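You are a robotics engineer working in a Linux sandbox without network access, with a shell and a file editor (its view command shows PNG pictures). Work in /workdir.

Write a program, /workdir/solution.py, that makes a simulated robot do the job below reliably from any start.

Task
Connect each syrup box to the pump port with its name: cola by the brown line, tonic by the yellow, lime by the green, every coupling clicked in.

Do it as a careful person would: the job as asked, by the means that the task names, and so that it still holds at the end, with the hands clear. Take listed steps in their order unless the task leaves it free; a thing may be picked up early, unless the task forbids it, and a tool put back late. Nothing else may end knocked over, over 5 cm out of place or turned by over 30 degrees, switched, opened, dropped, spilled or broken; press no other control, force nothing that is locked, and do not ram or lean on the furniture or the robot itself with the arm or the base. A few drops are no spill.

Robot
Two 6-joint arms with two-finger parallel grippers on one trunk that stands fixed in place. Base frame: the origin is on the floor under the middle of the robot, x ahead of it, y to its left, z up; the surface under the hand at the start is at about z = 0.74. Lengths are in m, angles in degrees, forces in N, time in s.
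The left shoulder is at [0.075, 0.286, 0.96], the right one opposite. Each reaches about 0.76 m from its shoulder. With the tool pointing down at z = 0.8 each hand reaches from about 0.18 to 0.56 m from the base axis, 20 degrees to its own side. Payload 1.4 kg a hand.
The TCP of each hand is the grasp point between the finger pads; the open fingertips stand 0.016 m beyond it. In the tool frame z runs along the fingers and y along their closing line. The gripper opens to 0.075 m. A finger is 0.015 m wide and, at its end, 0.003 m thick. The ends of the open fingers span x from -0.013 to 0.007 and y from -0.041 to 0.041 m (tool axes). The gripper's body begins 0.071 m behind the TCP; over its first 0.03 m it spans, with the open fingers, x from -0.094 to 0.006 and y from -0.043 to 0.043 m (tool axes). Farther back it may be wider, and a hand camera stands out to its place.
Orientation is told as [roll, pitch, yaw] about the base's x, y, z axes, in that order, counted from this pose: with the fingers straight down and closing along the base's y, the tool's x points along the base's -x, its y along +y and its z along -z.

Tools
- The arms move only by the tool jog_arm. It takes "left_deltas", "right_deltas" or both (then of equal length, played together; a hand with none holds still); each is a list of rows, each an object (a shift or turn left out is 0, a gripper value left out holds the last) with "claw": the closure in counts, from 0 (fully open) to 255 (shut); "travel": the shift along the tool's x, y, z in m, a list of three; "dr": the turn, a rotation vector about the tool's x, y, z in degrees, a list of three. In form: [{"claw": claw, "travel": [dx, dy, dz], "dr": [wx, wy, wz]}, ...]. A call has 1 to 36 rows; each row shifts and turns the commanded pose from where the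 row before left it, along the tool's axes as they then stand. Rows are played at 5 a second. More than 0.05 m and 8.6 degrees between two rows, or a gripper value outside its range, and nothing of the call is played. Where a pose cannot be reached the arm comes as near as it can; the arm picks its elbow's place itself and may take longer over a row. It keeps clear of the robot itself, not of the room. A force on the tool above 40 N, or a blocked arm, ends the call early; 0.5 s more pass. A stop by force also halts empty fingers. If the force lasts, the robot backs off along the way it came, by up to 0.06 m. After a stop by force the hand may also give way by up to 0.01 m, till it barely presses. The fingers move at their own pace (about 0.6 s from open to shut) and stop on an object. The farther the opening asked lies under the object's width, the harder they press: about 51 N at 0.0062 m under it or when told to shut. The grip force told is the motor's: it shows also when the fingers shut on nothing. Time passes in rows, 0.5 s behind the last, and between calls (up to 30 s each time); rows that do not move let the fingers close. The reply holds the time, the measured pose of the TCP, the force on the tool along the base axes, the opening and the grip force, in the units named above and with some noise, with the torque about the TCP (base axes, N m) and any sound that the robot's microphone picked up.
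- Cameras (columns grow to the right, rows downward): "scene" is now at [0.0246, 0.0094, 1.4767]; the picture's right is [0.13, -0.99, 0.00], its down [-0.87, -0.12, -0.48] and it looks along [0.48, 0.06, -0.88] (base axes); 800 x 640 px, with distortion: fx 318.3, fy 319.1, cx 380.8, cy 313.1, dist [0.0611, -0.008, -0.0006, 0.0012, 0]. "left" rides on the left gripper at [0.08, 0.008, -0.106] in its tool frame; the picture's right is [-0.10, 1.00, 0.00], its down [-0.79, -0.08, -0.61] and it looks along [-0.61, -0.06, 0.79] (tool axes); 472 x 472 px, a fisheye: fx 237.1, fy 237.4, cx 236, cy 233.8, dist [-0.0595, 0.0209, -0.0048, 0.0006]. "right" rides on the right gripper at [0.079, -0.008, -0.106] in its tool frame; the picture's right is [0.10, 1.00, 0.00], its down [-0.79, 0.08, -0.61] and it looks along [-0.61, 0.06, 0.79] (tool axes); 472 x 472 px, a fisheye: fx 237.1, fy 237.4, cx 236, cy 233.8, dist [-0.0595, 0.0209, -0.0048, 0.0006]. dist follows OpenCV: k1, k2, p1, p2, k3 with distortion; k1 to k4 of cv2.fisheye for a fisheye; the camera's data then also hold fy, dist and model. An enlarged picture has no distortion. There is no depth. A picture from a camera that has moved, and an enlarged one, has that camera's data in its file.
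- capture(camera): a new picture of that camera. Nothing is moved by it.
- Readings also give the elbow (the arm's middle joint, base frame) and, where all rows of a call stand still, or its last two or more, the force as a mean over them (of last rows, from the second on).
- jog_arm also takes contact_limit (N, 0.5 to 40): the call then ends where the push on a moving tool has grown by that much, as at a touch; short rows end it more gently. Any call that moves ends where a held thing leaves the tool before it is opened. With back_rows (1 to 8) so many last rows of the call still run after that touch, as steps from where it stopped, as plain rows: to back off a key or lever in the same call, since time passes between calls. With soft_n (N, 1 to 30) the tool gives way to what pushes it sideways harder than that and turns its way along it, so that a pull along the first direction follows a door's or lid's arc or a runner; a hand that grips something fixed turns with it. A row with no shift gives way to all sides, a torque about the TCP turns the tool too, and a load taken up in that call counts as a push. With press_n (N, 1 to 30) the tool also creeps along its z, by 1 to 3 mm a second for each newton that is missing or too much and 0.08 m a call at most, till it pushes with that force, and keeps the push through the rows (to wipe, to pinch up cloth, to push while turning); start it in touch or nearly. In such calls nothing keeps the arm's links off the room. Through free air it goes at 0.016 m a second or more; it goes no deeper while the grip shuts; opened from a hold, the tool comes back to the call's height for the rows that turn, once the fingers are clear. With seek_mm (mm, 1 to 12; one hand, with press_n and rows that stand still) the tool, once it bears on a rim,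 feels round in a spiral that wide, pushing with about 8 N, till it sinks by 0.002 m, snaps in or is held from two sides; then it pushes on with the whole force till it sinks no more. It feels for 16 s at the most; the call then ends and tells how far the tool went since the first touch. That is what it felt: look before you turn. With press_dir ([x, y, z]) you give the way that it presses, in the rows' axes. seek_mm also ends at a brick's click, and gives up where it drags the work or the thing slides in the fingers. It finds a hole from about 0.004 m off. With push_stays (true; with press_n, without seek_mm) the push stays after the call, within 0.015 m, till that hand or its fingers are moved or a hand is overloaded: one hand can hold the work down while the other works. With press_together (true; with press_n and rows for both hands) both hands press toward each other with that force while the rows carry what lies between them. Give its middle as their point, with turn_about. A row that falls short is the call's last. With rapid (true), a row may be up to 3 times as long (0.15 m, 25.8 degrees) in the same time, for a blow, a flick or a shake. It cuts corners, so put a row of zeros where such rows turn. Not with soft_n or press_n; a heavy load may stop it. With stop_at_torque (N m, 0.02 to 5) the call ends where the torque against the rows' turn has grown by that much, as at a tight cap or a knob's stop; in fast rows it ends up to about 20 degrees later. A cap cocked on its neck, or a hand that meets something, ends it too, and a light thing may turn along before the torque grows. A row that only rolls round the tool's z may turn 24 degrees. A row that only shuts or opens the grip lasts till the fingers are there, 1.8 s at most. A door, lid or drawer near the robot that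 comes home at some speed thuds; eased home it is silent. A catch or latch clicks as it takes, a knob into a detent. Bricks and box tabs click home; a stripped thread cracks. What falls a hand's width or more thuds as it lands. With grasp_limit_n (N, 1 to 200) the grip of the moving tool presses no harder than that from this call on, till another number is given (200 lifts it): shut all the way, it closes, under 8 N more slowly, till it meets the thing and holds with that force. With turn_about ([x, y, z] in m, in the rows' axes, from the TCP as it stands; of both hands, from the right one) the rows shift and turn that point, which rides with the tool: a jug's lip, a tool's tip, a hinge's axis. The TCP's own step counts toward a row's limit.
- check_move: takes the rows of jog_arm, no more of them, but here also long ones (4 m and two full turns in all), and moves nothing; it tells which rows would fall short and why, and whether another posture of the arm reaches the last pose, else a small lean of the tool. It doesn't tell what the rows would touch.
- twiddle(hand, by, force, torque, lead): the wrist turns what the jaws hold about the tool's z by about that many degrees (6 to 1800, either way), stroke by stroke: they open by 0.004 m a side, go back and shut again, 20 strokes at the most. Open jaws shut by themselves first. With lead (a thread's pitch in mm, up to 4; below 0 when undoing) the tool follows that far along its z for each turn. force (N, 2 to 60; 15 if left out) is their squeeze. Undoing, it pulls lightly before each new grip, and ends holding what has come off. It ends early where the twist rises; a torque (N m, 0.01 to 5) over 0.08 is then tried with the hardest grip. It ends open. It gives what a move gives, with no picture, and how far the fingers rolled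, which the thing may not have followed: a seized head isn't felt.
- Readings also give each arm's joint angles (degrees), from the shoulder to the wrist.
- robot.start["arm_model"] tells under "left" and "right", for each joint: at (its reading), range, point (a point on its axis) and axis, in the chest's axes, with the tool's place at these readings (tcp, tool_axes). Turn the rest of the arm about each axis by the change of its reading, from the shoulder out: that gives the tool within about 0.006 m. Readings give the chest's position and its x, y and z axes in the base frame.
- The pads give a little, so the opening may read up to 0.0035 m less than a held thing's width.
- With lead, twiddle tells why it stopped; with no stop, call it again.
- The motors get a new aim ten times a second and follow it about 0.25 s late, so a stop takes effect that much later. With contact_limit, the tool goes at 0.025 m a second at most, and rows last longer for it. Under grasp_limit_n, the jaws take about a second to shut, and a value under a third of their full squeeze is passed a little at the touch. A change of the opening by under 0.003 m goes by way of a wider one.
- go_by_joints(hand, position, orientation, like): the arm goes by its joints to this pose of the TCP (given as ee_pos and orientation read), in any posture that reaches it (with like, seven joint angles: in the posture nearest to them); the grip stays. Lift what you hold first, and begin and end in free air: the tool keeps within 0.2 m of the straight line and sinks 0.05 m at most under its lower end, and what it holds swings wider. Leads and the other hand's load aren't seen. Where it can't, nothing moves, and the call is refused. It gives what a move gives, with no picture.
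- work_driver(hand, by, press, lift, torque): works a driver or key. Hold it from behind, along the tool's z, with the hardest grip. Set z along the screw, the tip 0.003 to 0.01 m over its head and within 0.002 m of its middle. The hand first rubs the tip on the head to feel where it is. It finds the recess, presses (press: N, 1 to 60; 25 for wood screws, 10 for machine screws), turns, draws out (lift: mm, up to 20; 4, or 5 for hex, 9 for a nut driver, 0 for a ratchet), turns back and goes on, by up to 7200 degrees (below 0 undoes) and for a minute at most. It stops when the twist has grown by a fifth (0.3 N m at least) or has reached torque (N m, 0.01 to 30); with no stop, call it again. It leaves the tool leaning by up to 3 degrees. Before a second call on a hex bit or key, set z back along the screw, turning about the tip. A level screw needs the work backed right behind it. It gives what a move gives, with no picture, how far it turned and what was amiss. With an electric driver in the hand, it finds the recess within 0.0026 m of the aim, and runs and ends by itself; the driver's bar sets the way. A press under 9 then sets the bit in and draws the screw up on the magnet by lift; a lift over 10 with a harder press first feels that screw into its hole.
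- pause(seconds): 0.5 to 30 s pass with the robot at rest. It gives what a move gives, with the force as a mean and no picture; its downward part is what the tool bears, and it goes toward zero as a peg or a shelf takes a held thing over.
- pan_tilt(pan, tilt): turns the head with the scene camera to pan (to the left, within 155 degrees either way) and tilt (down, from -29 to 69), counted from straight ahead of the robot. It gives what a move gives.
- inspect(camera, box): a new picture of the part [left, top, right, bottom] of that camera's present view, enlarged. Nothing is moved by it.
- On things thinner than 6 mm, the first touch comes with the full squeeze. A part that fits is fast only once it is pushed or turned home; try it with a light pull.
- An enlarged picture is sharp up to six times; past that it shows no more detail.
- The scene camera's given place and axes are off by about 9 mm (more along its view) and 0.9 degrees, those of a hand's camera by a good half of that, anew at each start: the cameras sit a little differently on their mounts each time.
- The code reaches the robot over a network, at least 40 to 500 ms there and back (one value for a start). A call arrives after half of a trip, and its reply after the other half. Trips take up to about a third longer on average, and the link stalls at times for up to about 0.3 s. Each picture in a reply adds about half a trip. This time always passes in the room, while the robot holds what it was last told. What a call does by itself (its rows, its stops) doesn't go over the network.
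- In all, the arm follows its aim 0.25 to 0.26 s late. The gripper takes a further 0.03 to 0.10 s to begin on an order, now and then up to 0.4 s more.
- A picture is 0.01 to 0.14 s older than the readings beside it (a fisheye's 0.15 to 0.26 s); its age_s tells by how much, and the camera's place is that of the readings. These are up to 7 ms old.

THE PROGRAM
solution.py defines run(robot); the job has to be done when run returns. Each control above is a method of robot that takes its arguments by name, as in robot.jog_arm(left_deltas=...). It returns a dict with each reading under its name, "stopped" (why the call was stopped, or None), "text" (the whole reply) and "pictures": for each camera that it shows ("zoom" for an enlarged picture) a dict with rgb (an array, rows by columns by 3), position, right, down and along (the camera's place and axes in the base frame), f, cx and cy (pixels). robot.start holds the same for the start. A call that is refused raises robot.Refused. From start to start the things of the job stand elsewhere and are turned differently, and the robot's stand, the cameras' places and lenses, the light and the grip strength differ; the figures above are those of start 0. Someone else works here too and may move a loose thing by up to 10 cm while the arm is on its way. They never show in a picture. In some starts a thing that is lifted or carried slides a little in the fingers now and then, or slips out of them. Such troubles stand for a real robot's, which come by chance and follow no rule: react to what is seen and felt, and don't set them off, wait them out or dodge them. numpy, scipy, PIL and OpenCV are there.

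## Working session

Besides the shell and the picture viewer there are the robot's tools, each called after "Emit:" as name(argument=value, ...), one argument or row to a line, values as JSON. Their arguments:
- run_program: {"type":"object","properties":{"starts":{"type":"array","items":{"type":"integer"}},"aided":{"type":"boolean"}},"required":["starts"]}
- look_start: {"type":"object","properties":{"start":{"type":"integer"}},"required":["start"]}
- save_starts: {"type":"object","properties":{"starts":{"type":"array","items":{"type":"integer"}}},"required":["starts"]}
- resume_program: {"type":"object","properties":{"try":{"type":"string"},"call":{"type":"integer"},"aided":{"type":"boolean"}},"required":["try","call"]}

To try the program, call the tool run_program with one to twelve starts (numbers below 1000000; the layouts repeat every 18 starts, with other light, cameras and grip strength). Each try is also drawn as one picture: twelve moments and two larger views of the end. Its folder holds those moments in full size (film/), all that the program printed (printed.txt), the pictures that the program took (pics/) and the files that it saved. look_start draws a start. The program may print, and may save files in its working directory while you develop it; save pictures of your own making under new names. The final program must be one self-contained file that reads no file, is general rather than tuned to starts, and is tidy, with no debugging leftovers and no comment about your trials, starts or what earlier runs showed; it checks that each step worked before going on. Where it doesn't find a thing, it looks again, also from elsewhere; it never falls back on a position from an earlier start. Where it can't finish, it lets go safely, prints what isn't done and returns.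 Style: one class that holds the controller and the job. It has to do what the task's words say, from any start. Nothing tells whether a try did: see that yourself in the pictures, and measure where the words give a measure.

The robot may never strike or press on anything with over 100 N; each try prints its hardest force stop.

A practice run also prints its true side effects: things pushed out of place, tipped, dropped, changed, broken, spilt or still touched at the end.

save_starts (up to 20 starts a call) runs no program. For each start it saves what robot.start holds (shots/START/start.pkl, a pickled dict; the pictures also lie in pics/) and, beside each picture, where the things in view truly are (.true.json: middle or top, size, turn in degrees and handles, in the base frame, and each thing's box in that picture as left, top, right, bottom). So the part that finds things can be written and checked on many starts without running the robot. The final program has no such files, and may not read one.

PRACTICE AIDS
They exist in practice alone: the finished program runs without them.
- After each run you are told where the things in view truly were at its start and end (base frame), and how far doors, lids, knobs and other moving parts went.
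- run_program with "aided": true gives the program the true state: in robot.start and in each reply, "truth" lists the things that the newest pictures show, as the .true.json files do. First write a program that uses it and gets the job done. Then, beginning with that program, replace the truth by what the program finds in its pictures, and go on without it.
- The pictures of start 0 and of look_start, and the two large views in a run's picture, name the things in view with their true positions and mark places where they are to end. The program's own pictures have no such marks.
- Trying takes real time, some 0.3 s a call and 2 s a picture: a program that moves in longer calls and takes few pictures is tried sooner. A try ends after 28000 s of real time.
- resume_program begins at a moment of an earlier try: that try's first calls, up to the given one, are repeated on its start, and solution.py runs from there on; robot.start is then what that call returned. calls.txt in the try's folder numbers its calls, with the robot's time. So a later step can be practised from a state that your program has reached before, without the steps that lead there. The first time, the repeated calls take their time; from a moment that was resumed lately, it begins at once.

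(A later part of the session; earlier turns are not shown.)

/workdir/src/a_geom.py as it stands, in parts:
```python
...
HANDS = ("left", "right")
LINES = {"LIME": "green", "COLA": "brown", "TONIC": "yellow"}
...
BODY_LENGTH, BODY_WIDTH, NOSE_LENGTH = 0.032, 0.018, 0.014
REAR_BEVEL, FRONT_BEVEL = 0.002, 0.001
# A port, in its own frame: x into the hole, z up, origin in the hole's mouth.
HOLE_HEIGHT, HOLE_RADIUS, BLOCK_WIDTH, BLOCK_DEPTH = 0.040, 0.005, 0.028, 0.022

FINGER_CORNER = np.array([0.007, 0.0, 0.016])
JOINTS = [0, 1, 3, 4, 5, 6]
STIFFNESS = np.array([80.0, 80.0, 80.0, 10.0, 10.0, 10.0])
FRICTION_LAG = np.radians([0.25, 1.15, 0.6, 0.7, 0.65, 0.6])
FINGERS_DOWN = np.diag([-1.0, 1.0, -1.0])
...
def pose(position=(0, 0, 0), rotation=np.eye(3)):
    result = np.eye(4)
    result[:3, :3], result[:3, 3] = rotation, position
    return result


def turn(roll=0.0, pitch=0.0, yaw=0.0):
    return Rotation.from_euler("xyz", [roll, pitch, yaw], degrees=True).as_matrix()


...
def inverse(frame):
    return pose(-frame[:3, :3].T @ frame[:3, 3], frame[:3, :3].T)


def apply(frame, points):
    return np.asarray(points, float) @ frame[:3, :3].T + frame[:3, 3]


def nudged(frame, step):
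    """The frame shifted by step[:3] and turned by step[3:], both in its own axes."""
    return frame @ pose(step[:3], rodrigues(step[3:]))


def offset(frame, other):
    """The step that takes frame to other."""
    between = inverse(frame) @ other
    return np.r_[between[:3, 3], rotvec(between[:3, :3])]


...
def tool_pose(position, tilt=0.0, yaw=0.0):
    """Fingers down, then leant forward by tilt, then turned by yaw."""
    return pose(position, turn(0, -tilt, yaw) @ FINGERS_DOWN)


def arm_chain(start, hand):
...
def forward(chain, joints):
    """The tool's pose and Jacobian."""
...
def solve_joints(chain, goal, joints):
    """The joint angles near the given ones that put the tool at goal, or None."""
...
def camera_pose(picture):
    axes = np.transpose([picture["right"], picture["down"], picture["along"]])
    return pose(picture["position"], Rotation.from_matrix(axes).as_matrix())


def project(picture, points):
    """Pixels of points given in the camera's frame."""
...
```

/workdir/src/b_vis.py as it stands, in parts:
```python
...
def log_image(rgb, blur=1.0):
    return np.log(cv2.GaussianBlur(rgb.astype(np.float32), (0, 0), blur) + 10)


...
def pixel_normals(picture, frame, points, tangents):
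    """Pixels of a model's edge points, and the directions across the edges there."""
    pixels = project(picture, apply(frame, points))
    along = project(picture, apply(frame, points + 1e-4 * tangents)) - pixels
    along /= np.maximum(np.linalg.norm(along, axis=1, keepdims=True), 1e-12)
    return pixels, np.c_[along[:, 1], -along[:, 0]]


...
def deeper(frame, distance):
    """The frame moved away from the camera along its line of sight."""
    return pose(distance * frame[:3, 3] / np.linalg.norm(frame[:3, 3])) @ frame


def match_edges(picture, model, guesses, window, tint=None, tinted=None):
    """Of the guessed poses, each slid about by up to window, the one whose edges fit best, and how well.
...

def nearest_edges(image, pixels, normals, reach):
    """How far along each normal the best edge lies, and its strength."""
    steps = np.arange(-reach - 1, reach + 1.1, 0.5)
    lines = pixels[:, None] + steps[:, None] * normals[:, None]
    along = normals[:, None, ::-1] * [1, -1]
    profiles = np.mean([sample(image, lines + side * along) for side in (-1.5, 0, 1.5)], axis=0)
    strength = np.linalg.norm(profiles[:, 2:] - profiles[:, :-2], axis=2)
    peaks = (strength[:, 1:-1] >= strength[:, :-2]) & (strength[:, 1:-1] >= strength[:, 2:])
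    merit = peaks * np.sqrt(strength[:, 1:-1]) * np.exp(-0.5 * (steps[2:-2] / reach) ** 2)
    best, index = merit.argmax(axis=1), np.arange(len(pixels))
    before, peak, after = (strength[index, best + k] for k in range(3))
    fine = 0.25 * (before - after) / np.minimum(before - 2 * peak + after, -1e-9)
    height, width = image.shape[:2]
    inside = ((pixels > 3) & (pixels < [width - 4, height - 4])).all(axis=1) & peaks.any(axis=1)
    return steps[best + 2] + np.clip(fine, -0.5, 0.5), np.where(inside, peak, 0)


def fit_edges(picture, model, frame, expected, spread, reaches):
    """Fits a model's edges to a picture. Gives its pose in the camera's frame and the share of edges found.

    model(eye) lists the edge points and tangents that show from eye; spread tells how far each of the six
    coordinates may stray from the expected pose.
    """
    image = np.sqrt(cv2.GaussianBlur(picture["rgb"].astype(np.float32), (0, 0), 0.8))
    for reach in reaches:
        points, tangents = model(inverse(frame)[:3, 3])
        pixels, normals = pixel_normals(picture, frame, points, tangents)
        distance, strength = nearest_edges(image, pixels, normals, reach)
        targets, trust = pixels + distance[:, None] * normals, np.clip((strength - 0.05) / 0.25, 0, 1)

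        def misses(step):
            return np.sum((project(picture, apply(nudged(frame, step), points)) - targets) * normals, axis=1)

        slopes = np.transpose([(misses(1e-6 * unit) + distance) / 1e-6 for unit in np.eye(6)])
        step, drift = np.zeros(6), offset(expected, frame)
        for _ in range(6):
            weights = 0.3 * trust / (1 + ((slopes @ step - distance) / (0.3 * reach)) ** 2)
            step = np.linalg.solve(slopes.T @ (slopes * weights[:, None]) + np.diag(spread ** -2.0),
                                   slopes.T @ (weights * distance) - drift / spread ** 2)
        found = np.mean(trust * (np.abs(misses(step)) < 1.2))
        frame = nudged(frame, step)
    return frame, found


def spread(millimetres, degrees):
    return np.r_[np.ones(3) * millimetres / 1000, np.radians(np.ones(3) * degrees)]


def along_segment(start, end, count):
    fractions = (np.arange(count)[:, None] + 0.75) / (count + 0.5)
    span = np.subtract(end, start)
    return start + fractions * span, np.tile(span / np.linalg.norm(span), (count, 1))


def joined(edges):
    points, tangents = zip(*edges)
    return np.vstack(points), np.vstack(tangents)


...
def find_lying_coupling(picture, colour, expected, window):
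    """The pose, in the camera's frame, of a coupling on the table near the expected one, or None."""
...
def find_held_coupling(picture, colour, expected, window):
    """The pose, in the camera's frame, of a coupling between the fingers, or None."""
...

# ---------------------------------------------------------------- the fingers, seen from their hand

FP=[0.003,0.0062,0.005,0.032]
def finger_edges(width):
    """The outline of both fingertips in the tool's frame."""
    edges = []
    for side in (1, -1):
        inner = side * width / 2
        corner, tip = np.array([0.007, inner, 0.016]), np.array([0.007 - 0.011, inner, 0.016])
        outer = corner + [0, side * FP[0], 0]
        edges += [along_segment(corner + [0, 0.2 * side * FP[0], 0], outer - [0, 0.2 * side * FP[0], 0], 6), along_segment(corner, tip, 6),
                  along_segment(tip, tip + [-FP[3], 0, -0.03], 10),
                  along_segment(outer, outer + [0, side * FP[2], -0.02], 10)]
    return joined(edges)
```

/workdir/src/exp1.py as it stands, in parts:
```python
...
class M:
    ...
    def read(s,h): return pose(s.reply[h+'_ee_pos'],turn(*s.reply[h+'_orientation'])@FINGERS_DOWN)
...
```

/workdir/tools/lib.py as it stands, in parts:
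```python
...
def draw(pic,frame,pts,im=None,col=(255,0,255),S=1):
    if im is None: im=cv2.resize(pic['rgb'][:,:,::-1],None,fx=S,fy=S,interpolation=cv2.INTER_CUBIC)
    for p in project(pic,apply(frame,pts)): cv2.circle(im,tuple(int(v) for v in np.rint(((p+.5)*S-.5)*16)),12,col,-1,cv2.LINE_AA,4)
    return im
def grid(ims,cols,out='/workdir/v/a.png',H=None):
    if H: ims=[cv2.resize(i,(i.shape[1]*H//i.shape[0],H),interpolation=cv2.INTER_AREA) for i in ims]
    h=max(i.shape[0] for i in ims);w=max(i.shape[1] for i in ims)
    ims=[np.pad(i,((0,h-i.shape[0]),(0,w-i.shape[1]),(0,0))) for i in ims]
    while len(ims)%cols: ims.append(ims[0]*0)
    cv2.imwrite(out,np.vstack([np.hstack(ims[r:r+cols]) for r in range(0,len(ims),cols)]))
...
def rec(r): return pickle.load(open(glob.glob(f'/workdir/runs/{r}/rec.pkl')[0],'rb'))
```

View /workdir/v/a.png

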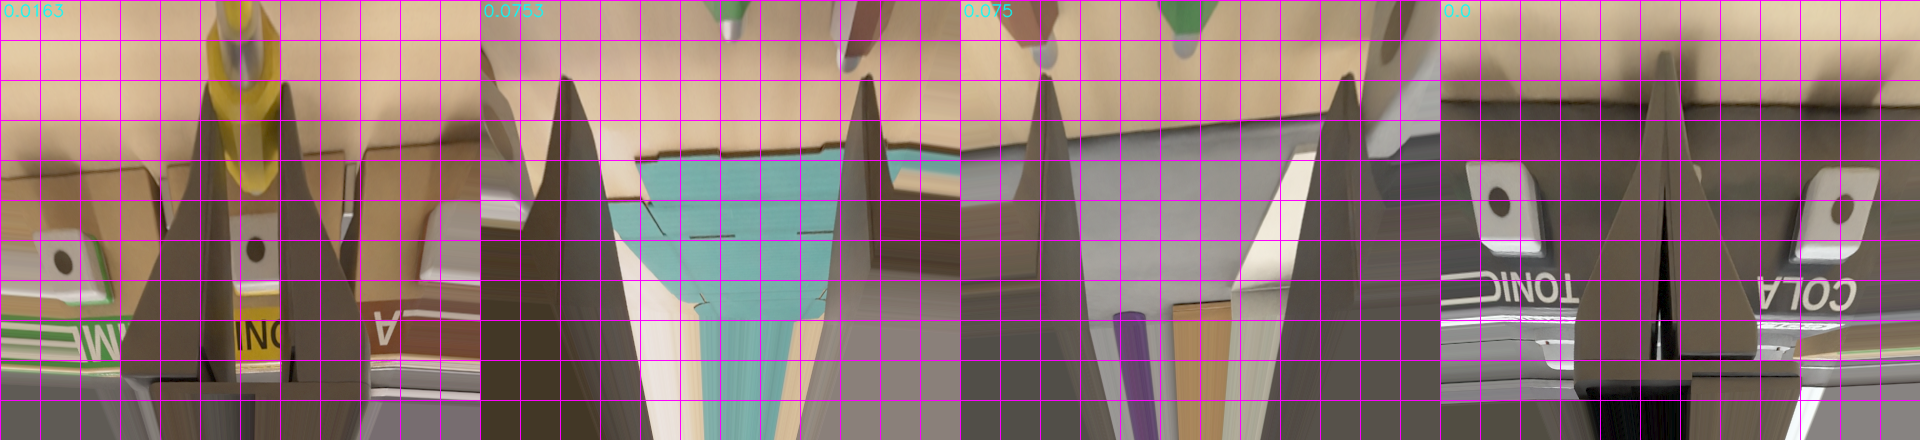

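```bash
cd /workdir && wc runs/00[2-6]*/printed.txt && head -c 5000 runs/005_start10/printed.txt; echo; echo ------; head -c 5000 runs/006_start10/printed.txt
```

```text
   37   837  5826 runs/002_start10/printed.txt
   60  2197 11601 runs/003_start10/printed.txt
    3   107   550 runs/004_start10/printed.txt
   78  1041  6074 runs/005_start10/printed.txt
   20   811  4222 runs/006_start10/printed.txt
  198  4993 28273 total
every row is in reach
right hand would fall short: row 1 (row 1: the arm is stretched; short by 0.58 m and 0.0 degrees; no clear posture reaches the last pose from here)
[ 2. -2.  2.  2.  2.  2.] lag [ 0.24 -0.86  0.55  0.85  0.87  0.73] pos [ 1.76 -1.14  1.45  1.15  1.13  1.27] rd [ 0.05  0.09 -0.1  -0.03  0.01 -0.01] [1.3, -0.6, -0.4]
[ 2.5 -2.5  2.5  2.5  2.5  2.5] lag [ 0.22 -1.31  0.43  0.99  0.69  0.64] pos [ 2.28 -1.19  2.07  1.51  1.81  1.86] rd [ 0.07  0.14 -0.08 -0.08 -0.01 -0.02] [2.3, 0.2, -1.1]
[ 3. -3.  3.  3.  3.  3.] lag [ 0.54 -1.48  0.89  0.62  0.98  0.76] pos [ 2.46 -1.52  2.11  2.38  2.02  2.24] rd [-0.06  0.11 -0.14 -0.01 -0.   -0.04] [1.8, 1.0, -1.1]
[ 3.2 -3.2  3.2  3.2  3.2  3.2] lag [ 0.24 -1.39  0.63  0.86  0.75  0.48] pos [ 2.96 -1.81  2.57  2.34  2.45  2.72] rd [ 0.05  0.12 -0.08 -0.05  0.02  0.04] [1.6, 1.1, -0.6]
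[ 3.4 -3.4  3.4  3.4  3.4  3.4] lag [ 0.4  -1.33  0.45  0.98  0.81  0.6 ] pos [ 3.   -2.07  2.95  2.42  2.59  2.8 ] rd [-0.02  0.15 -0.1   0.04 -0.03  0.02] [1.9, 0.8, -0.2]
[ 2.5 -2.5  2.5  2.5  2.5  2.5] lag [-0.23 -0.43 -0.55  0.16 -0.16 -0.25] pos [ 2.73 -2.07  3.05  2.34  2.66  2.75] rd [ 0.01  0.06  0.01 -0.14  0.03  0.07] [-0.2, 0.6, -0.3]
[ 2. -2.  2.  2.  2.  2.] lag [-0.22  0.01 -0.96 -0.39 -0.48 -0.66] pos [ 2.22 -2.01  2.96  2.39  2.48  2.66] rd [ 0.01  0.12 -0.09  0.01 -0.04 -0.03] [-0.9, 0.1, -0.1]
[ 1.5 -1.5  1.5  1.5  1.5  1.5] lag [-0.34  0.45 -0.65 -0.82 -0.55 -0.71] pos [ 1.84 -1.95  2.15  2.32  2.05  2.21] rd [ 0.02  0.08 -0.   -0.06 -0.07 -0.07] [-0.8, -0.2, -0.1]
[ 1. -1.  1.  1.  1.  1.] lag [-0.36  0.94 -1.13 -0.5  -0.57 -0.67] pos [ 1.36 -1.94  2.13  1.5   1.57  1.67] rd [ 0.04  0.09 -0.01 -0.09 -0.05 -0.01] [-2.3, -0.9, 0.0]
[ 0.5 -0.5  0.5  0.5  0.5  0.5] lag [-0.29  1.09 -0.97 -0.76 -0.46 -0.55] pos [ 0.79 -1.59  1.47  1.26  0.96  1.05] rd [-0.02  0.04  0.03 -0.13 -0.06 -0.14] [-1.7, -0.6, -0.2]
[0. 0. 0. 0. 0. 0.] lag [-0.41  1.03 -0.68 -1.22 -0.66 -0.65] pos [ 0.41 -1.03  0.68  1.22  0.66  0.65] rd [-0.01  0.1  -0.06 -0.06  0.03  0.06] [-1.3, -0.1, 0.1]
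[-0.5  0.5 -0.5 -0.5 -0.5 -0.5] lag [-0.49  1.01 -0.83 -1.11 -0.69 -0.67] pos [-0.01 -0.51  0.33  0.61  0.19  0.17] rd [-0.03  0.12 -0.02 -0.07 -0.03 -0.01] [-1.7, -0.5, 1.4]
[-1.  1. -1. -1. -1. -1.] lag [-0.44  1.03 -1.08 -0.65 -0.6  -0.63] pos [-0.56 -0.03  0.08 -0.35 -0.4  -0.37] rd [ 0.03  0.1  -0.06 -0.04 -0.02 -0.06] [-1.1, -0.9, 0.2]
[-1.2  1.2 -1.2 -1.2 -1.2 -1.2] lag [-0.53  1.04 -0.99 -0.71 -0.74 -0.67] pos [-0.67  0.16 -0.21 -0.49 -0.46 -0.53] rd [ 0.01  0.09 -0.06 -0.08 -0.08 -0.01] [-2.2, -0.1, 1.2]
[-1.4  1.4 -1.4 -1.4 -1.4 -1.4] lag [-0.57  1.22 -1.14 -0.86 -0.77 -0.54] pos [-0.83  0.18 -0.26 -0.54 -0.63 -0.86] rd [ 0.06  0.11 -0.01 -0.02 -0.05 -0.04] [-2.6, -1.1, 0.9]
[-1.4  1.4 -1.4 -1.4 -1.4 -1.4] lag [-0.53  1.13 -1.01 -0.82 -0.84 -0.57] pos [-0.87  0.27 -0.39 -0.58 -0.56 -0.83] rd [ 0.01  0.1  -0.04 -0.06  0.02 -0.01] [-1.5, -1.0, 0.6]
[ 2.5 -2.5  2.5  2.5  2.5  2.5] lag [ 0.14 -1.32  0.44  0.92  1.01  0.56] pos [ 2.36 -1.18  2.06  1.58  1.49  1.94] rd [ 0.05  0.05 -0.08 -0.01 -0.03 -0.04] [1.4, 1.0, -0.3]
dither
[0. 0. 0. 0. 0. 0.] lag [-0.26  0.8  -0.63 -0.44 -0.35 -0.29] pos [ 0.26 -0.8   0.63  0.44  0.35  0.29] rd [ 0.04  0.13 -0.11 -0.04  0.03  0.  ] [-1.7, -1.0, 0.1]
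[-2.5  2.5 -2.5 -2.5 -2.5 -2.5] lag [-0.15  1.17 -1.28 -0.78 -0.58 -0.63] pos [-2.35  1.33 -1.22 -1.72 -1.92 -1.87] rd [ 0.03  0.06 -0.07 -0.1  -0.04 -0.05] [-1.7, -0.2, -0.1]
dither
[0. 0. 0. 0. 0. 0.] lag [ 0.06 -1.02  0.22  0.36  0.28  0.22] pos [-0.06  1.02 -0.22 -0.36 -0.28 -0.22] rd [ 0.02  0.15 -0.07  0.06 -0.   -0.  ] [-0.9, 1.1, -0.3]
[ 2.5 -2.5  2.5  2.5  2.5  2.5] lag [ 0.25 -1.36  0.66  0.81  0.93  0.67] pos [ 2.25 -1.14  1.84  1.69  1.57  1.83] rd [ 0.03  0.09 -0.01 -0.1  -0.05 -0.06] [1.2, -0.1, -0.9]
dither
[0. 0. 0. 0. 0. 0.] lag [-0.22  0.59 -0.52 -0.41 -0.24 -0.18] pos [ 0.22 -0.59  0.52  0.41  0.24  0.18] rd [ 0.    0.13 -0.12  0.03  0.02 -0.  ] [-0.9, -0.5, -0.2]
40.9 t: 41.8
left_ee_pos: [0.2724, 0.4544, 0.9949]
left_orientation: [0.2, 0.5, 0.5]
left_wrist_force: [-0.3, 0.3, -1.3]
left_ft_torque: [-0.02, -0.02, -0.01]
left_width: 0.075
left_finger_force: 0.1
left_joint angles: [-30.9, 6.3, 0.0, 94.7, 79.4, 90.4, -30.4]
left_elbow: [0.1021, 0.3257, 1.224]
right_ee_pos: [0.4473, -0.1204, 0.8241]
right_orientation: [-0.4, -29.7, 0.2]
right_wrist_force: [-2.0, -1.0, -0.5]
right_ft_torque: [-0.01, 0.01, 0.01]
right_width: 0.0749
right_finger_force: 0.1
right_joint angles: [27.7, 27.8, 0.0, 108.9, 16.7, 103.6, 24.5]
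right_elbow: [0.1864, -0.2335, 1.1946]
chest position: [-0.0001, -0.0001, 0.9603]
chest axes: [[1.0, 0.0, 0.0], [0.0, 1.0, 0.0], [0.0, 0.0, 1.0]]
head pan, tilt: [3.9, 51.2]
[0.3094, -0.1226, 0.797] 0.0372
t: 46.4
right_ee_pos: [0.3166, -0.1171, 0.7612]
right_orientation: [0.7, -29.7, 0.1]
right_wrist_force: [-2.6, -1.3, 6.5]
right_ft_torque: [0.14, 0.04, 0.05]
right_width: 0.0368
right_finger_force: 0.0
right_joint angles: [40.4, 20.5, 0.0, 140.5, -5.0, 108.2, 36.3]
right_e
------
c [ 0.32 -0.22  0.82] p [0.3229, -0.2179, 0.8254] [0.6, -30.4, 0.3] lag [ 0.1  0.8  0.7 -0.9  0.7  0.5] tau [ 0.05  0.16  0.17  0.01 -0.02 -0.  ] w [ 0.  -0.1  0.8  0.   0.  -0. ] 
c [ 0.32 -0.22  0.76] p [0.3229, -0.2175, 0.764] [0.6, -30.4, 0.2] lag [ 0.   0.8  0.4 -0.6  0.6  0.3] tau [ 0.03  0.09  0.03 -0.02 -0.03  0.07] w [ 0.  -0.4  0.6 -0.   0.   0.1] 
c [ 0.32 -0.22  0.75] p [0.3223, -0.2177, 0.7584] [0.5, -30.3, 0.3] lag [-0.   2.3  0.5 -2.3  0.5  0.3] tau [-0.27  2.64  0.36 -0.11 -0.    0.06] w [-5.2 -0.7 14.9 -0.   0.1  0. ] 
c [ 0.32 -0.22  0.74] p [0.3209, -0.2193, 0.7549] [-0.2, -30.0, 0.4] lag [-0.1  4.5  0.6 -5.2 -0.1  0.2] tau [-0.62  5.86  0.08 -0.56 -0.05  0.07] w [-13.4  -1.7  34.6  -0.    0.2  -0. ] 
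c [ 0.32 -0.22  0.73] p [0.3227, -0.2192, 0.7579] [-1.3, -31.0, 1.8] lag [-0.7  8.5  0.5 -8.2 -1.   1. ] tau [-0.78  4.34  0.04 -0.42  0.11  0.05] w [-10.7  -0.4  25.7   0.    0.2   0. ] stopped in row 2 (right hand): the force on the tool passed its limit at 54 N (the readings are from after the stop); the commanded pose is now the measured one
c [ 0.32 -0.22  0.72] p [0.3226, -0.219, 0.7577] [-1.1, -31.0, 1.6] lag [ -0.7  11.7   0.4 -11.3  -0.9   0.9] tau [-0.57  4.66  0.28 -0.31 -0.04  0.11] w [-10.3  -1.2  26.9  -0.    0.2   0. ] 
c [ 0.32 -0.22  0.7 ] p [0.3227, -0.2191, 0.7587] [-1.3, -31.0, 1.8] lag [ -0.8  18.7  -0.  -17.9  -1.    1. ] tau [-0.17  2.34  0.25 -0.08 -0.05  0.04] w [-4.8 -0.9 13.1  0.   0.   0. ] stopped in row 3 (right hand): the force on the tool passed its limit at 51 N (the readings are from after the stop); the commanded pose is now the measured one
c [ 0.32 -0.22  0.68] p [0.3228, -0.2192, 0.7587] [-1.6, -31.1, 2.0] lag [ -0.9  25.3  -1.1 -23.5  -1.3   1.1] tau [-1.04  6.76  0.48 -0.35  0.02  0.05] w [-15.4  -0.8  38.4   0.    0.1   0. ] stopped in row 4 (right hand): the force on the tool passed its limit at 48 N (the readings are from after the stop); the commanded pose is now the measured one
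c [ 0.32 -0.22  0.72] p [0.3155, -0.221, 0.7899] [-2.1, -29.7, 2.5] lag [ -1.1  21.7   2.1 -24.5  -1.2   1.1] tau [ 0.06 -0.39 -0.46 -0.21 -0.02  0.07] w [-0.2 -0.5 -1.2 -0.   0.   0. ] 
c [ 0.32 -0.22  0.76] p [0.3155, -0.221, 0.8286] [-2.2, -29.5, 2.5] lag [ -1.1  17.7   5.6 -24.2  -1.3   1.1] tau [ 0.14 -0.43 -0.5  -0.16 -0.06  0.03] w [ 0.  -0.5 -1.6 -0.   0.   0. ] 
c [ 0.32 -0.22  0.8 ] p [0.3157, -0.2195, 0.867] [-2.0, -29.4, 2.4] lag [ -1.3  12.8   8.4 -22.2  -1.2   0.8] tau [ 0.1  -0.31 -0.4  -0.09 -0.03  0.02] w [ 0.1 -0.4 -1.3  0.  -0.   0. ] 
c [ 0.49 -0.15  0.8 ] p [0.4802, -0.1476, 0.8752] [-1.2, -44.7, 1.8] lag [ -1.   12.    3.7 -16.2  -0.5   0.4] tau [ 0.15 -0.17 -0.57 -0.34 -0.04  0.01] w [-1.4 -0.9 -0.1  0.   0.   0. ] 
c [ 0.5  -0.15  0.77] p [0.4916, -0.145, 0.8454] [-1.7, -44.8, 2.3] lag [ -1.4  12.6   2.3 -15.4  -0.9   0.5] tau [ 0.19 -0.06 -0.45 -0.28 -0.05 -0.01] w [-1.3 -0.8  0.3  0.   0.  -0. ] 
c [ 0.53 -0.15  0.77] p [0.5263, -0.1424, 0.8528] [-1.5, -46.8, 1.8] lag [ -1.6  12.2   1.9 -12.6  -1.8   0.5] tau [-0.01 -0.19 -0.64 -0.37 -0.04  0.01] w [-1.9 -0.6  0.   0.  -0.  -0. ] 
c [ 0.55 -0.15  0.77] p [0.5463, -0.1419, 0.853] [-1.5, -46.8, 1.8] lag [ -1.6  11.6   1.8 -11.9  -1.8   0.5] tau [-0.02 -0.12 -0.65 -0.38 -0.05  0.02] w [-2.2 -0.6  0.2  0.  -0.  -0. ] 
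c [ 0.57 -0.15  0.77] p [0.5669, -0.141, 0.8547] [-1.5, -46.8, 1.8] lag [ -1.6  11.1   2.  -11.7  -1.8   0.5] tau [ 0.23 -0.16 -0.65 -0.4  -0.12 -0.01] w [-2.  -1.   0.1  0.  -0.  -0.1] 
c [ 0.59 -0.15  0.77] p [0.5868, -0.141, 0.8546] [-1.6, -46.8, 1.8] lag [ -1.6  10.6   1.9 -11.   -1.8   0.5] tau [-0.06 -0.09 -0.59 -0.4  -0.03  0.05] w [-2.2 -0.6  0.2 -0.  -0.   0. ] 
c [ 0.61 -0.15  0.77] p [0.6069, -0.1398, 0.8561] [-1.5, -46.9, 1.8] lag [ -1.6  10.3   1.9 -10.6  -1.7   0.5] tau [-0.11 -0.26 -0.86 -0.57 -0.01  0.05] w [-3.  -0.7  0.1 -0.  -0.   0. ] 
c [ 0.63 -0.15  0.77] p [0.6275, -0.1393, 0.8579] [-1.4, -47.0, 1.7] lag [ -1.6   9.9   2.1 -10.3  -1.7   0.5] tau [-0.13 -0.18 -0.72 -0.52 -0.03  0.02] w [-2.8 -0.5  0.2 -0.  -0.  -0. ] 
c [ 0.47 -0.15  0.8 ] p [0.4687, -0.1444, 0.8701] [-2.5, -44.3, 3.5] lag [ -1.1  10.    6.3 -17.3  -0.6   1.5] tau [-0.07  0.08  0.41  0.24  0.04 -0.02] w [ 1.2  0.6 -0.  -0.   0.   0. ] 
```

```bash
cd /workdir && python3 - <<'E'
import re
s=open('src/b_vis.py').read()
s=s[:s.index('# ---------------------------------------------------------------- the fingers, seen')]
s=s.replace('''def nearest_edges(image, pixels, normals, reach):''','''def nearest_edges(image, pixels, normals, reach):''')
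s=s.replace('''def fit_edges(picture, model, frame, expected, spread, reaches):''','''def fit_edges(picture, model, frame, expected, spread, reaches, clear=None):''')
s=s.replace('''    coordinates may stray from the expected pose.
''','''    coordinates may stray from the expected pose; clear marks the pixels that nothing else hides.
''')
s=s.replace('''        points, tangents = model(inverse(frame)[:3, 3])
        pixels, normals = pixel_normals(picture, frame, points, tangents)
''','''        points, tangents = model(inverse(frame)[:3, 3])
        if clear is not None:
            shown = cv2.remap(clear, np.float32([project(picture, apply(frame, points))]), None, cv2.INTER_NEAREST)[0] > 0
            points, tangents = points[shown], tangents[shown]
        if len(points) < 8:
            return frame, 0.0
        pixels, normals = pixel_normals(picture, frame, points, tangents)
''')
s+='''# ---------------------------------------------------------------- the fingers, seen from their hand

def finger_edges(width):
    """The outline of both fingertips in the tool's frame."""
    edges = []
    for side in (1, -1):
        (tip, tip_front, tip_outer), (knee, knee_front, knee_outer) = finger_sections(width, side)[:2]
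        edges += [along_segment(tip, tip_outer, 6), along_segment(tip, tip_front, 6),
                  along_segment(tip_front, knee_front, 10), along_segment(tip_outer, (tip_outer + 2 * knee_outer) / 3, 10)]
    return joined(edges)


def finger_sections(width, side):
    """For each cut across a finger: its inner back corner, inner front corner and outer back corner."""
    return np.array([[(FINGER_CORNER[0], side * width / 2, z), (front, side * width / 2, z),
                      (FINGER_CORNER[0], side * (width / 2 + thickness), z)] for z, front, thickness in FINGER_CUTS])


def clear_of_hand(picture, tool, width, held=None):
    """Marks the pixels that neither the gripper nor the coupling in it hides; poses are in the camera's frame."""
    parts = [apply(tool, list(itertools.product((0.007, -0.09), (-0.045, 0.045), (-0.06, -0.075))))]
    for side in (1, -1):
        sections = finger_sections(width, side)
        parts += [apply(tool, sections[k:k + 2].reshape(-1, 3)) for k in range(len(sections) - 1)]
    if held is not None:
        ring = np.array([(0, np.cos(angle), np.sin(angle)) for angle in (np.arange(8) + 0.5) * np.pi / 4])
        for back, front, radius in ((-0.05, 0, 0.006), (-BODY_LENGTH / 2, BODY_LENGTH / 2, 0.0098), (0, NOSE_TIP, 0.0047)):
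            parts.append(apply(held, np.r_[radius * ring + [back, 0, 0], radius * ring + [front, 0, 0]]))
    clear = np.ones(picture["rgb"].shape[:2], np.uint8)
    for part in parts:
        hull = cv2.convexHull(np.int32(np.clip(project(picture, part), -9999, 9999)))
        cv2.fillConvexPoly(clear, hull, 0)
        cv2.polylines(clear, [hull], True, 0, int(0.012 * picture["f"]) + 1)
    return clear


# ---------------------------------------------------------------- ports

def face_view(picture, frame, image, half_size, pitch):
    """The image as it would look head-on in the plane x = 0 of a frame, with the y and z of each pixel."""
    y, z = np.meshgrid(*(np.arange(half, -half, -pitch) for half in half_size))
    pixels = project(picture, apply(frame, np.c_[np.zeros(y.size), y.ravel(), z.ravel()])).reshape(*y.shape, 2)
    return cv2.remap(image, np.float32(pixels), None, cv2.INTER_LINEAR), y, z


def hole_scores(picture, frame, half_size, clear=None):
    """How much each place in a frame's plane x = 0 looks like a dark hole in a white block, with its y and z."""
    pitch = 0.0008
    whiteness = log_image(picture["rgb"])[..., 2]
    shown = np.ones_like(whiteness) if clear is None else clear.astype(np.float32)
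    view, y, z = face_view(picture, frame, np.dstack([shown, shown * whiteness, shown * whiteness ** 2]), half_size, pitch)
    radius = np.hypot(*np.mgrid[-14:15, -14:15]) * pitch
    parts = []
    for area in (radius < 0.7 * HOLE_RADIUS, (radius > 1.3 * HOLE_RADIUS) & (radius < 0.011)):
        share, first, second = cv2.split(cv2.filter2D(view, -1, np.float32(area) / area.sum(), borderType=cv2.BORDER_CONSTANT))
        mean = first / np.maximum(share, 1e-6)
        parts.append((share, mean, np.sqrt(np.maximum(second / np.maximum(share, 1e-6) - mean ** 2, 0))))
    (hole_share, hole, hole_noise), (ring_share, ring, ring_noise) = parts
    score = (ring - hole) / (np.abs(ring - hole) + 2 * hole_noise + 2 * ring_noise + 0.2)
    return score * np.clip(hole_share / 0.6, 0, 1) * np.clip(ring_share / 0.45, 0, 1), y, z


def hole_edges(centre=0.0, count=36):
    angles = np.arange(count) * 2 * np.pi / count
    sine, cosine, zero = np.sin(angles), np.cos(angles), np.zeros(count)
    return np.c_[zero, centre + HOLE_RADIUS * cosine, HOLE_RADIUS * sine], np.c_[zero, -sine, cosine]


def find_hole(picture, expected, window, clear):
    """The pose, in the camera's frame, of a port near the expected one, and how sure that is."""
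    best = (expected, -1.0)
    for depth in np.array([0, -0.5, 0.5, -1, 1]) * min(window, 0.016):
        plane = deeper(expected, depth)
        scores, y, z = hole_scores(picture, plane, (window + 0.012, window + 0.012), clear)
        index = scores.argmax()
        if scores.flat[index] > best[1]:
            best = (plane @ pose([0, y.flat[index], z.flat[index]]), scores.flat[index])
    frame, score = best
    frame, found = fit_edges(picture, lambda eye: hole_edges(), frame, frame, spread(15, 0.1), (8, 5, 3, 2, 2), clear)
    return frame, score, found
'''
open('src/b_vis.py','w').write(s)
g=open('src/a_geom.py').read()
g=g.replace('''REAR_BEVEL, FRONT_BEVEL = 0.002, 0.001
''','''REAR_BEVEL, FRONT_BEVEL = 0.002, 0.001
NOSE_TIP = BODY_LENGTH / 2 + NOSE_LENGTH
''')
g=g.replace('''FINGER_CORNER = np.array([0.007, 0.0, 0.016])
''','''FINGER_CORNER = np.array([0.007, 0.0, 0.016])
# Cuts across a finger, in the tool's frame: z, the x of its front edge, its thickness.
FINGER_CUTS = ((0.016, -0.004, 0.0023), (-0.014, -0.036, 0.0068), (-0.05, -0.06, 0.024), (-0.065, -0.06, 0.024))
''')
open('src/a_geom.py','w').write(g)
E
cat > tools/t5.py <<'E'
exec(open('tools/lib.py').read())
ims=[]
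for run in ('007_start0','007_start13'):
    R=rec(run); mounts={}
    for i,r in enumerate(R):
        if 'hand' not in r: continue
        kind,col=r['tag'].split(); pic=r['pic']; cam=camera_pose(pic); exp=inverse(cam)@r['tool']
        if kind in('open','hover'):
            m=lambda eye:finger_edges(r['width'])
            f,s=match_edges(pic,m,[deeper(exp,d) for d in np.arange(-.012,.0121,.002)],.008)
            f,fd=fit_edges(pic,m,f,f,spread(5,.3),(4,3,2,2))
            print(run,i,r['tag'],r['hand'],r['width'],'%.2f %.2f'%(s,fd),(offset(exp,f)*[1e3,1e3,1e3,57,57,57]).round(1)); mounts[r['hand']]=inverse(exp)@f
            if i in(2,9): ims.append(draw(pic,f,m(0)[0]))
        if kind in('far','far45','near') and r['width']>.01:
            tool=exp@mounts[r['hand']]
            held=tool@pose([0.002,0,.011],FINGERS_DOWN@turn(pitch=30))
            held,s,fd=find_held_coupling(pic,col,held,.008)
            clear=clear_of_hand(pic,tool,.018,held)
            name={v:k for k,v in LINES.items()}[col]
            b=r['truth'][name.lower()+' syrup box']; P=pose([*b['centre'][:2],.78],turn(0,0,b['yaw']+90))@pose([-.081,0,0])
            t0=time.time(); f,s,fd=find_hole(pic,inverse(cam)@P,.02,clear)
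            print('   ',i,r['tag'],'%.2f %.2f'%(s,fd),(offset(inverse(cam)@P,f)*1e3)[:3].round(1),'tip in port',(apply(inverse(f)@held,[NOSE_TIP,0,0])*1e3).round(1),'%.2fs'%(time.time()-t0))
            im=draw(pic,f,hole_edges()[0]); im[clear==0]//=2
            if len(ims)<8: ims.append(im)
grid(ims[:8],4)
E
python3 tools/t5.py
```

```text
007_start0 1 open green left 0.0753 0.69 0.66 [-1.8 -1.1 -1.6 -0.  -0.1  0. ]
007_start0 2 hover green left 0.0362 0.73 0.38 [-0.7 -0.6 -3.7  0.  -0.   0. ]
    5 far green 0.79 1.00 [12.5  0.4  2.6] tip in port [-43.8   2.4  -2.4] 0.08s
    6 far45 green 0.82 1.00 [7.4 0.6 4.2] tip in port [-50.8   2.4  -0.1] 0.07s
    7 near green 0.74 1.00 [6.7 0.4 4.4] tip in port [-23.7  -0.2  -6.1] 0.07s
007_start0 8 open green right 0.0748 0.62 0.65 [-1.1 -2.8  3.3  0.  -0.  -0. ]
007_start0 9 hover green right 0.0359 0.66 0.42 [-0.5 -2.6  2.1  0.  -0.   0. ]
007_start0 15 open brown left 0.075 0.72 0.69 [-1.4 -1.5 -2.1  0.  -0.1  0. ]
007_start0 16 hover brown left 0.0363 0.67 0.38 [-2.2 -1.1 -0.8 -0.1 -0.   0. ]
    19 far brown 0.79 1.00 [14.8  3.9 -0.6] tip in port [-47.9  -1.9   1.7] 0.08s
    20 far45 brown 0.80 1.00 [8.3 3.9 1.6] tip in port [-46.2  -1.8   1.1] 0.07s
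    21 near brown 0.68 1.00 [7.4 3.1 1.7] tip in port [-21.8  -0.7  -4.6] 0.06s
007_start0 22 open brown right 0.0753 0.66 0.69 [-2.7 -4.2  3.9 -0.1 -0.   0.1]
007_start0 23 hover brown right 0.036 0.63 0.47 [-0.7 -2.8  2.5  0.  -0.   0. ]
007_start0 29 open yellow left 0.075 0.74 0.62 [-1.9 -1.5 -1.6 -0.  -0.1  0. ]
007_start0 30 hover yellow left 0.0363 0.72 0.41 [-1.7 -1.3 -2.   0.  -0.  -0. ]
    33 far yellow 0.79 1.00 [14.9  2.4  1.2] tip in port [-55.9   3.2  -2.6] 0.07s
    34 far45 yellow 0.81 0.93 [7.5 2.8 3.4] tip in port [-54.6   3.3  -2.7] 0.07s
    35 near yellow 0.73 1.00 [6.6 1.5 2.9] tip in port [-16.6  -0.1  -6.3] 0.09s
007_start0 36 open yellow right 0.0746 0.67 0.76 [-0.6 -2.9  2.7 -0.  -0.1  0. ]
007_start0 37 hover yellow right 0.0359 0.63 0.50 [-0.4 -2.9  2.  -0.  -0.   0. ]
007_start13 1 open green left 0.075 0.72 0.66 [ 0.1  0.5 -2.4 -0.  -0.1  0.1]
007_start13 2 hover green left 0.0362 0.72 0.40 [-1.1  0.6 -1.1  0.   0.  -0. ]
007_start13 8 open green right 0.075 0.64 0.57 [-1.4 -0.8 -2.  -0.  -0.  -0. ]
007_start13 9 hover green right 0.0359 0.61 0.49 [-1.7 -0.8 -1.8  0.  -0.  -0. ]
007_start13 15 open brown left 0.0752 0.72 0.63 [-0.   0.4 -2.5 -0.  -0.1  0.1]
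007_start13 16 hover brown left 0.0359 0.66 0.44 [ 1.2  0.2 -4.6  0.  -0.  -0.1]
007_start13 22 open brown right 0.0748 0.67 0.53 [-0.8 -0.4 -2.7  0.  -0.  -0. ]
007_start13 23 hover brown right 0.0358 0.64 0.36 [-1.3 -0.9 -2.2  0.  -0.  -0. ]
007_start13 29 open yellow left 0.0751 0.70 0.64 [ 0.1  0.2 -2.7 -0.  -0.1  0.1]
007_start13 30 hover yellow left 0.0361 0.67 0.43 [ 0.5  0.2 -3.9  0.  -0.  -0.1]
    33 far yellow 0.78 1.00 [ 7.4 -0.1 -6.4] tip in port [-52.4   1.9   3.2] 0.07s
    34 far45 yellow 0.79 1.00 [ 4.5  0.2 -5.5] tip in port [-50.4   1.5   2.8] 0.09s
    35 near yellow 0.59 0.81 [-8.7  2.4  0.5] tip in port [-8.6 -3.4 -5.9] 0.08s
007_start13 36 open yellow right 0.0749 0.63 0.54 [-0.7 -0.7 -2.7 -0.  -0.  -0. ]
007_start13 37 hover yellow right 0.0361 0.63 0.43 [-0.4 -1.1 -3.1  0.  -0.  -0. ]
    40 far yellow 0.00 0.00 [-0. 32. 32.] tip in port [ -65.8 -417.3  -25.5] 0.07s
    41 far45 yellow 0.00 0.00 [ 0. 32. 32.] tip in port [ -65.5 -417.1  -25.7] 0.06s
    42 near yellow 0.00 0.00 [ 0. 32. 32.] tip in port [ -44.  -420.9  -30.1] 0.06s
```

View /workdir/v/a.png

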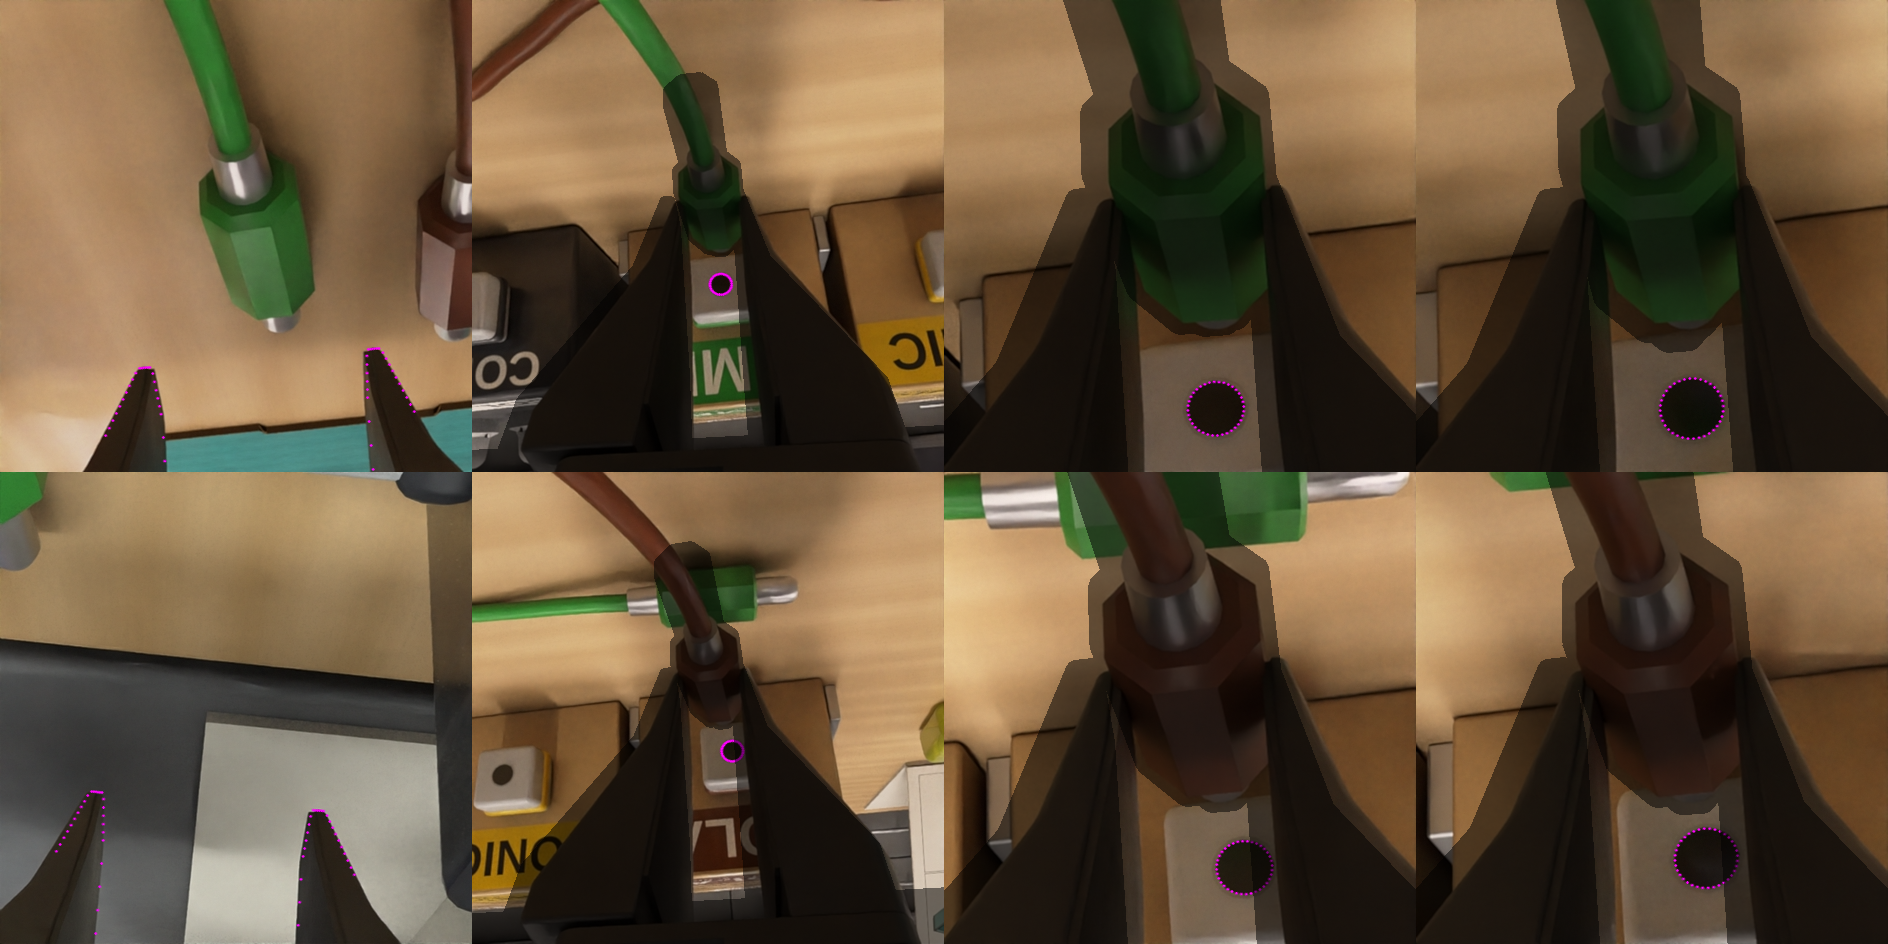

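```bash
cd /workdir && cat > src/exp2.py <<'E'


import pickle
np.set_printoptions(precision=4,suppress=True,linewidth=200)
class M:
    def __init__(s,robot):
        s.robot=robot; s.reply=robot.start
        s.chain={h:arm_chain(robot.start,h) for h in HANDS}
        s.aim={h:s.read(h) for h in HANDS}
        s.fish={h:robot.start['pictures'][h] for h in HANDS}
        s.mount={h:inverse(s.read(h))@camera_pose(s.fish[h]) for h in HANDS}
        s.fix={h:np.eye(4) for h in HANDS}
        s.lags={h:np.radians([[-.4,-1.25,-.95,-.8,-.65,-.63],[.3,1.05,.6,.8,.75,.63]]) for h in HANDS}
        s.truth={}; s.note(robot.start); s.rec=[]
    def note(s,o):
        for t in o.get('truth') or []:
            k=t['name']+('' if 'coupling' not in t['name'] else ' L' if t['centre'][1]>.08 else ' R'); s.truth[k]=t
    def read(s,h): return pose(s.reply[h+'_ee_pos'],turn(*s.reply[h+'_orientation'])@FINGERS_DOWN)
    def joints(s,h,f=None): return solve_joints(s.chain[h],s.read(h) if f is None else f,np.radians(s.reply[h+'_joint angles'])[JOINTS])
    def play(s,h,poses,width=None,step=.04,hold=1,**kw):
        rows=[];at=s.aim[h]
        for g in poses:
            d=offset(at,g); n=int(max(1,np.ceil(np.linalg.norm(d[:3])/step),np.ceil(np.degrees(np.linalg.norm(d[3:]))/8)))
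            a=at
            for i in range(1,n+1):
                b=nudged(at,d*i/n); e=offset(a,b); rows.append({'travel':e[:3].tolist(),'dr':np.degrees(e[3:]).tolist()}); a=b
            at=g
        rows+=[{'travel':[0,0,0]} for _ in range(hold)]
        if width is not None: rows[0]['claw']=int(round(255*(1-width/.075)))
        s.reply=s.robot.jog_arm(**{h+'_deltas':rows},**kw); s.aim[h]=at
        extra=[l for l in s.reply['text'].split('\n') if not l.startswith(('left_','right_','t:','chest','head')) and 'joints allow' not in l]
        if extra: print('   !',s.reply['t'],extra)
        if s.reply['stopped']: s.aim[h]=s.read(h)
    def reach(s,h,goal,step=.008,**kw):
        q0=s.joints(h); q=s.joints(h,goal); d=q-q0; L=s.lags[h]
        lag=L.mean(0)+np.clip(d/np.radians(.3),-1,1)*(L[1]-L[0])/2
        s.play(h,[forward(s.chain[h],q+lag)[0]],step=step,hold=2,**kw)
        q1=s.joints(h); now=q+lag-q1
        for j in range(6):
            if abs(q1[j]-q0[j])>np.radians(1): k=int(q1[j]>q0[j]); L[k,j]+=.6*(now[j]-L[k,j])
        print('  reach d',np.degrees(d).round(1),'err',np.degrees(q-q1).round(2),((goal-s.read(h))[:3,3]*1e3).round(1))
    def zoom(s,h,pt_tool,half,tag):
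        uv=project(s.fish[h],apply(inverse(s.mount[h]),pt_tool))[0]
        o=s.robot.inspect(camera=h,box=[int(uv[0]-half),int(uv[1]-half),int(uv[0]+half),int(uv[1]+half)]); s.note(o)
        s.rec.append(dict(tag=tag,hand=h,pic=o['pictures']['zoom'],tool=s.read(h),width=s.reply[h+'_width'],truth=dict(s.truth),fix=s.fix[h]))
        pic=o['pictures']['zoom']; return pic, s.read(h)@inverse(s.fix[h])@inverse(s.read(h))@camera_pose(pic)
    def calibrate(s,h):
        pic,cam=s.zoom(h,FINGER_CORNER,85,'open x'); exp=inverse(cam)@s.read(h); m=lambda eye:finger_edges(s.reply[h+'_width'])
        f,sc=match_edges(pic,m,[deeper(exp,d) for d in np.arange(-.012,.0121,.002)],.008)
        f,fd=fit_edges(pic,m,f,f,spread(5,.3),(4,3,2,2)); s.fix[h]=inverse(exp)@f; print('fix',s.fix[h][:3,3],sc,fd)
    def grasp(s,h,col,c):
        grip=inverse(pose(np.array([-.005,0,-.006])-tool_pose([0,0,0],30)[:3,:3]@FINGER_CORNER,tool_pose([0,0,0],30)[:3,:3]))
        s.play(h,[pose([0,0,.1])@c@inverse(grip),pose([0,0,.035])@c@inverse(grip)],width=.036,hold=2)
        for k,(pt,half,w) in enumerate((([.008,0,.012],60,.02),([0,0,0],50,.006),([0,0,0],50,.006))):
            pic,cam=s.zoom(h,FINGER_CORNER+pt,half,('down ' if k else 'hover ')+col)
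            f,sc,fd=find_lying_coupling(pic,col,inverse(cam)@c,w); n=cam@f
            print(' seen',(offset(c,n)*[1e3,1e3,1e3,57,57,57]).round(1),round(sc,2),round(fd,2)); c=n
            e=offset(c,s.read(h)@grip)*[1e3,1e3,1e3,57,57,57]; print(' grip err',e.round(1))
            if k and abs(e[0])<3 and abs(e[1])<3 and abs(e[2])<1.5: break
            s.reach(h,c@inverse(grip))
        held=inverse(s.read(h))@c; held[1,3]=0
        s.play(h,[s.aim[h]],width=0,hold=5); print('  grip',s.reply[h+'_width'],s.reply[h+'_finger_force'])
        s.play(h,[pose([0,0,.06])@s.aim[h]],step=.02)
        return held
    def see(s,h,col,held,P,w,tag):
        pic,cam=s.zoom(h,FINGER_CORNER+[-.012,0,0],45,tag+' '+col); tool=inverse(cam)@s.read(h)
        f,sc,fd=find_held_coupling(pic,col,tool@held,.004); held=inverse(tool)@f
        p,sp,fp=find_hole(pic,inverse(cam)@P,w,clear_of_hand(pic,tool@pose([0,held[1,3],0]),.018,f))
        p=deeper(p,-.025*np.linalg.norm(p[:3,3]))
        print(tag,'held',(held[:3,3]*1e3).round(1),ang(pose(rotation=FINGERS_DOWN)@held),'%.2f %.2f'%(sc,fd),'hole %.2f %.2f'%(sp,fp),(offset(P,cam@p)*1e3)[:3].round(1),'tip',(apply(inverse(p)@f,[NOSE_TIP,0,0])*1e3).round(1))
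        return held,cam@p
    def state(s,h,held,P,tag):
        c=inverse(P)@s.read(h)@held
        print(tag,'tip',(apply(c,[NOSE_TIP,0,0])*1e3).round(1),ang(c),'F',s.reply[h+'_wrist_force'],s.reply[h+'_ft_torque'],'lag',np.degrees(s.joints(h,s.aim[h])-s.joints(h)).round(1))
def ang(f): return Rotation.from_matrix(f[:3,:3]).as_euler('xyz',degrees=True).round(1)
def run(robot):
    m=M(robot); h='left'; col='green'
    m.play('left',[tool_pose([.27,.46,.99])]); m.play('right',[tool_pose([.27,-.42,.99])])
    m.note(robot.capture(camera='scene'))
    m.calibrate(h)
    t=m.truth['green coupling L']
    held=m.grasp(h,col,pose(t['centre'],turn(yaw=90)))
    b=m.truth['lime syrup box']; P=pose([*b['centre'][:2],.78],turn(0,0,b['yaw']+90))@pose([-.081,0,0])
    pre=lambda gap:P@pose([-gap-NOSE_TIP,0,0])@inverse(held)
    m.play(h,[pose([0,0,.04])@pre(.05),pre(.05)],hold=2)
    held,P=m.see(h,col,held,P,.02,'far45')
    m.reach(h,pre(.02)); held,P=m.see(h,col,held,P,.006,'near')
    for i in range(2):
        m.reach(h,pre(.04),step=.02); m.reach(h,pre(.02))
    held,P=m.see(h,col,held,P,.006,'near')
    m.reach(h,pre(.02),step=.02)
    pickle.dump((held,P,m.aim,m.lags,m.fix),open('state.pkl','wb'))
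    L=m.lags[h].copy(); m.reach(h,pre(-.005)); m.state(h,held,P,'in')
    m.zoom(h,FINGER_CORNER+[-.012,0,0],45,'in '+col)
    sg=np.sign(m.joints(h,pre(0))-m.joints(h,pre(.01))); lag=np.where(sg>0,L[1],L[0])
    for F in (1,2,4,6,8,10,12,15,18,21,25):
        x=apply(inverse(P)@m.read(h)@held,[NOSE_TIP,0,0])[0]
        q=m.joints(h,pre(-x)); J=forward(m.chain[h],q)[1]
        tip=apply(m.read(h)@held,[NOSE_TIP,0,0])-m.read(h)[:3,3]; f=P[:3,0]*F
        m.play(h,[forward(m.chain[h],q+lag+J.T@np.r_[f,np.cross(tip,f)]/STIFFNESS)[0]],step=.008,hold=2); m.state(h,held,P,f'F{F}')
        if m.reply['stopped'] or 'click' in m.reply['text']: break
    m.zoom(h,FINGER_CORNER+[-.012,0,0],45,'pushed '+col)
    m.play(h,[m.read(h)],step=.01,hold=2); m.state(h,held,P,'relaxed')
    m.play(h,[m.aim[h]],width=.036,hold=3); m.play(h,[pose([-.02,0,.04])@m.aim[h]],step=.01,hold=2)
    m.zoom(h,FINGER_CORNER+[.0,0,0.01],60,'after '+col)
    pickle.dump(m.rec,open('rec.pkl','wb'))
E
cat src/a_geom.py src/b_vis.py src/exp2.py > solution.py
```

```text
(no output)
```

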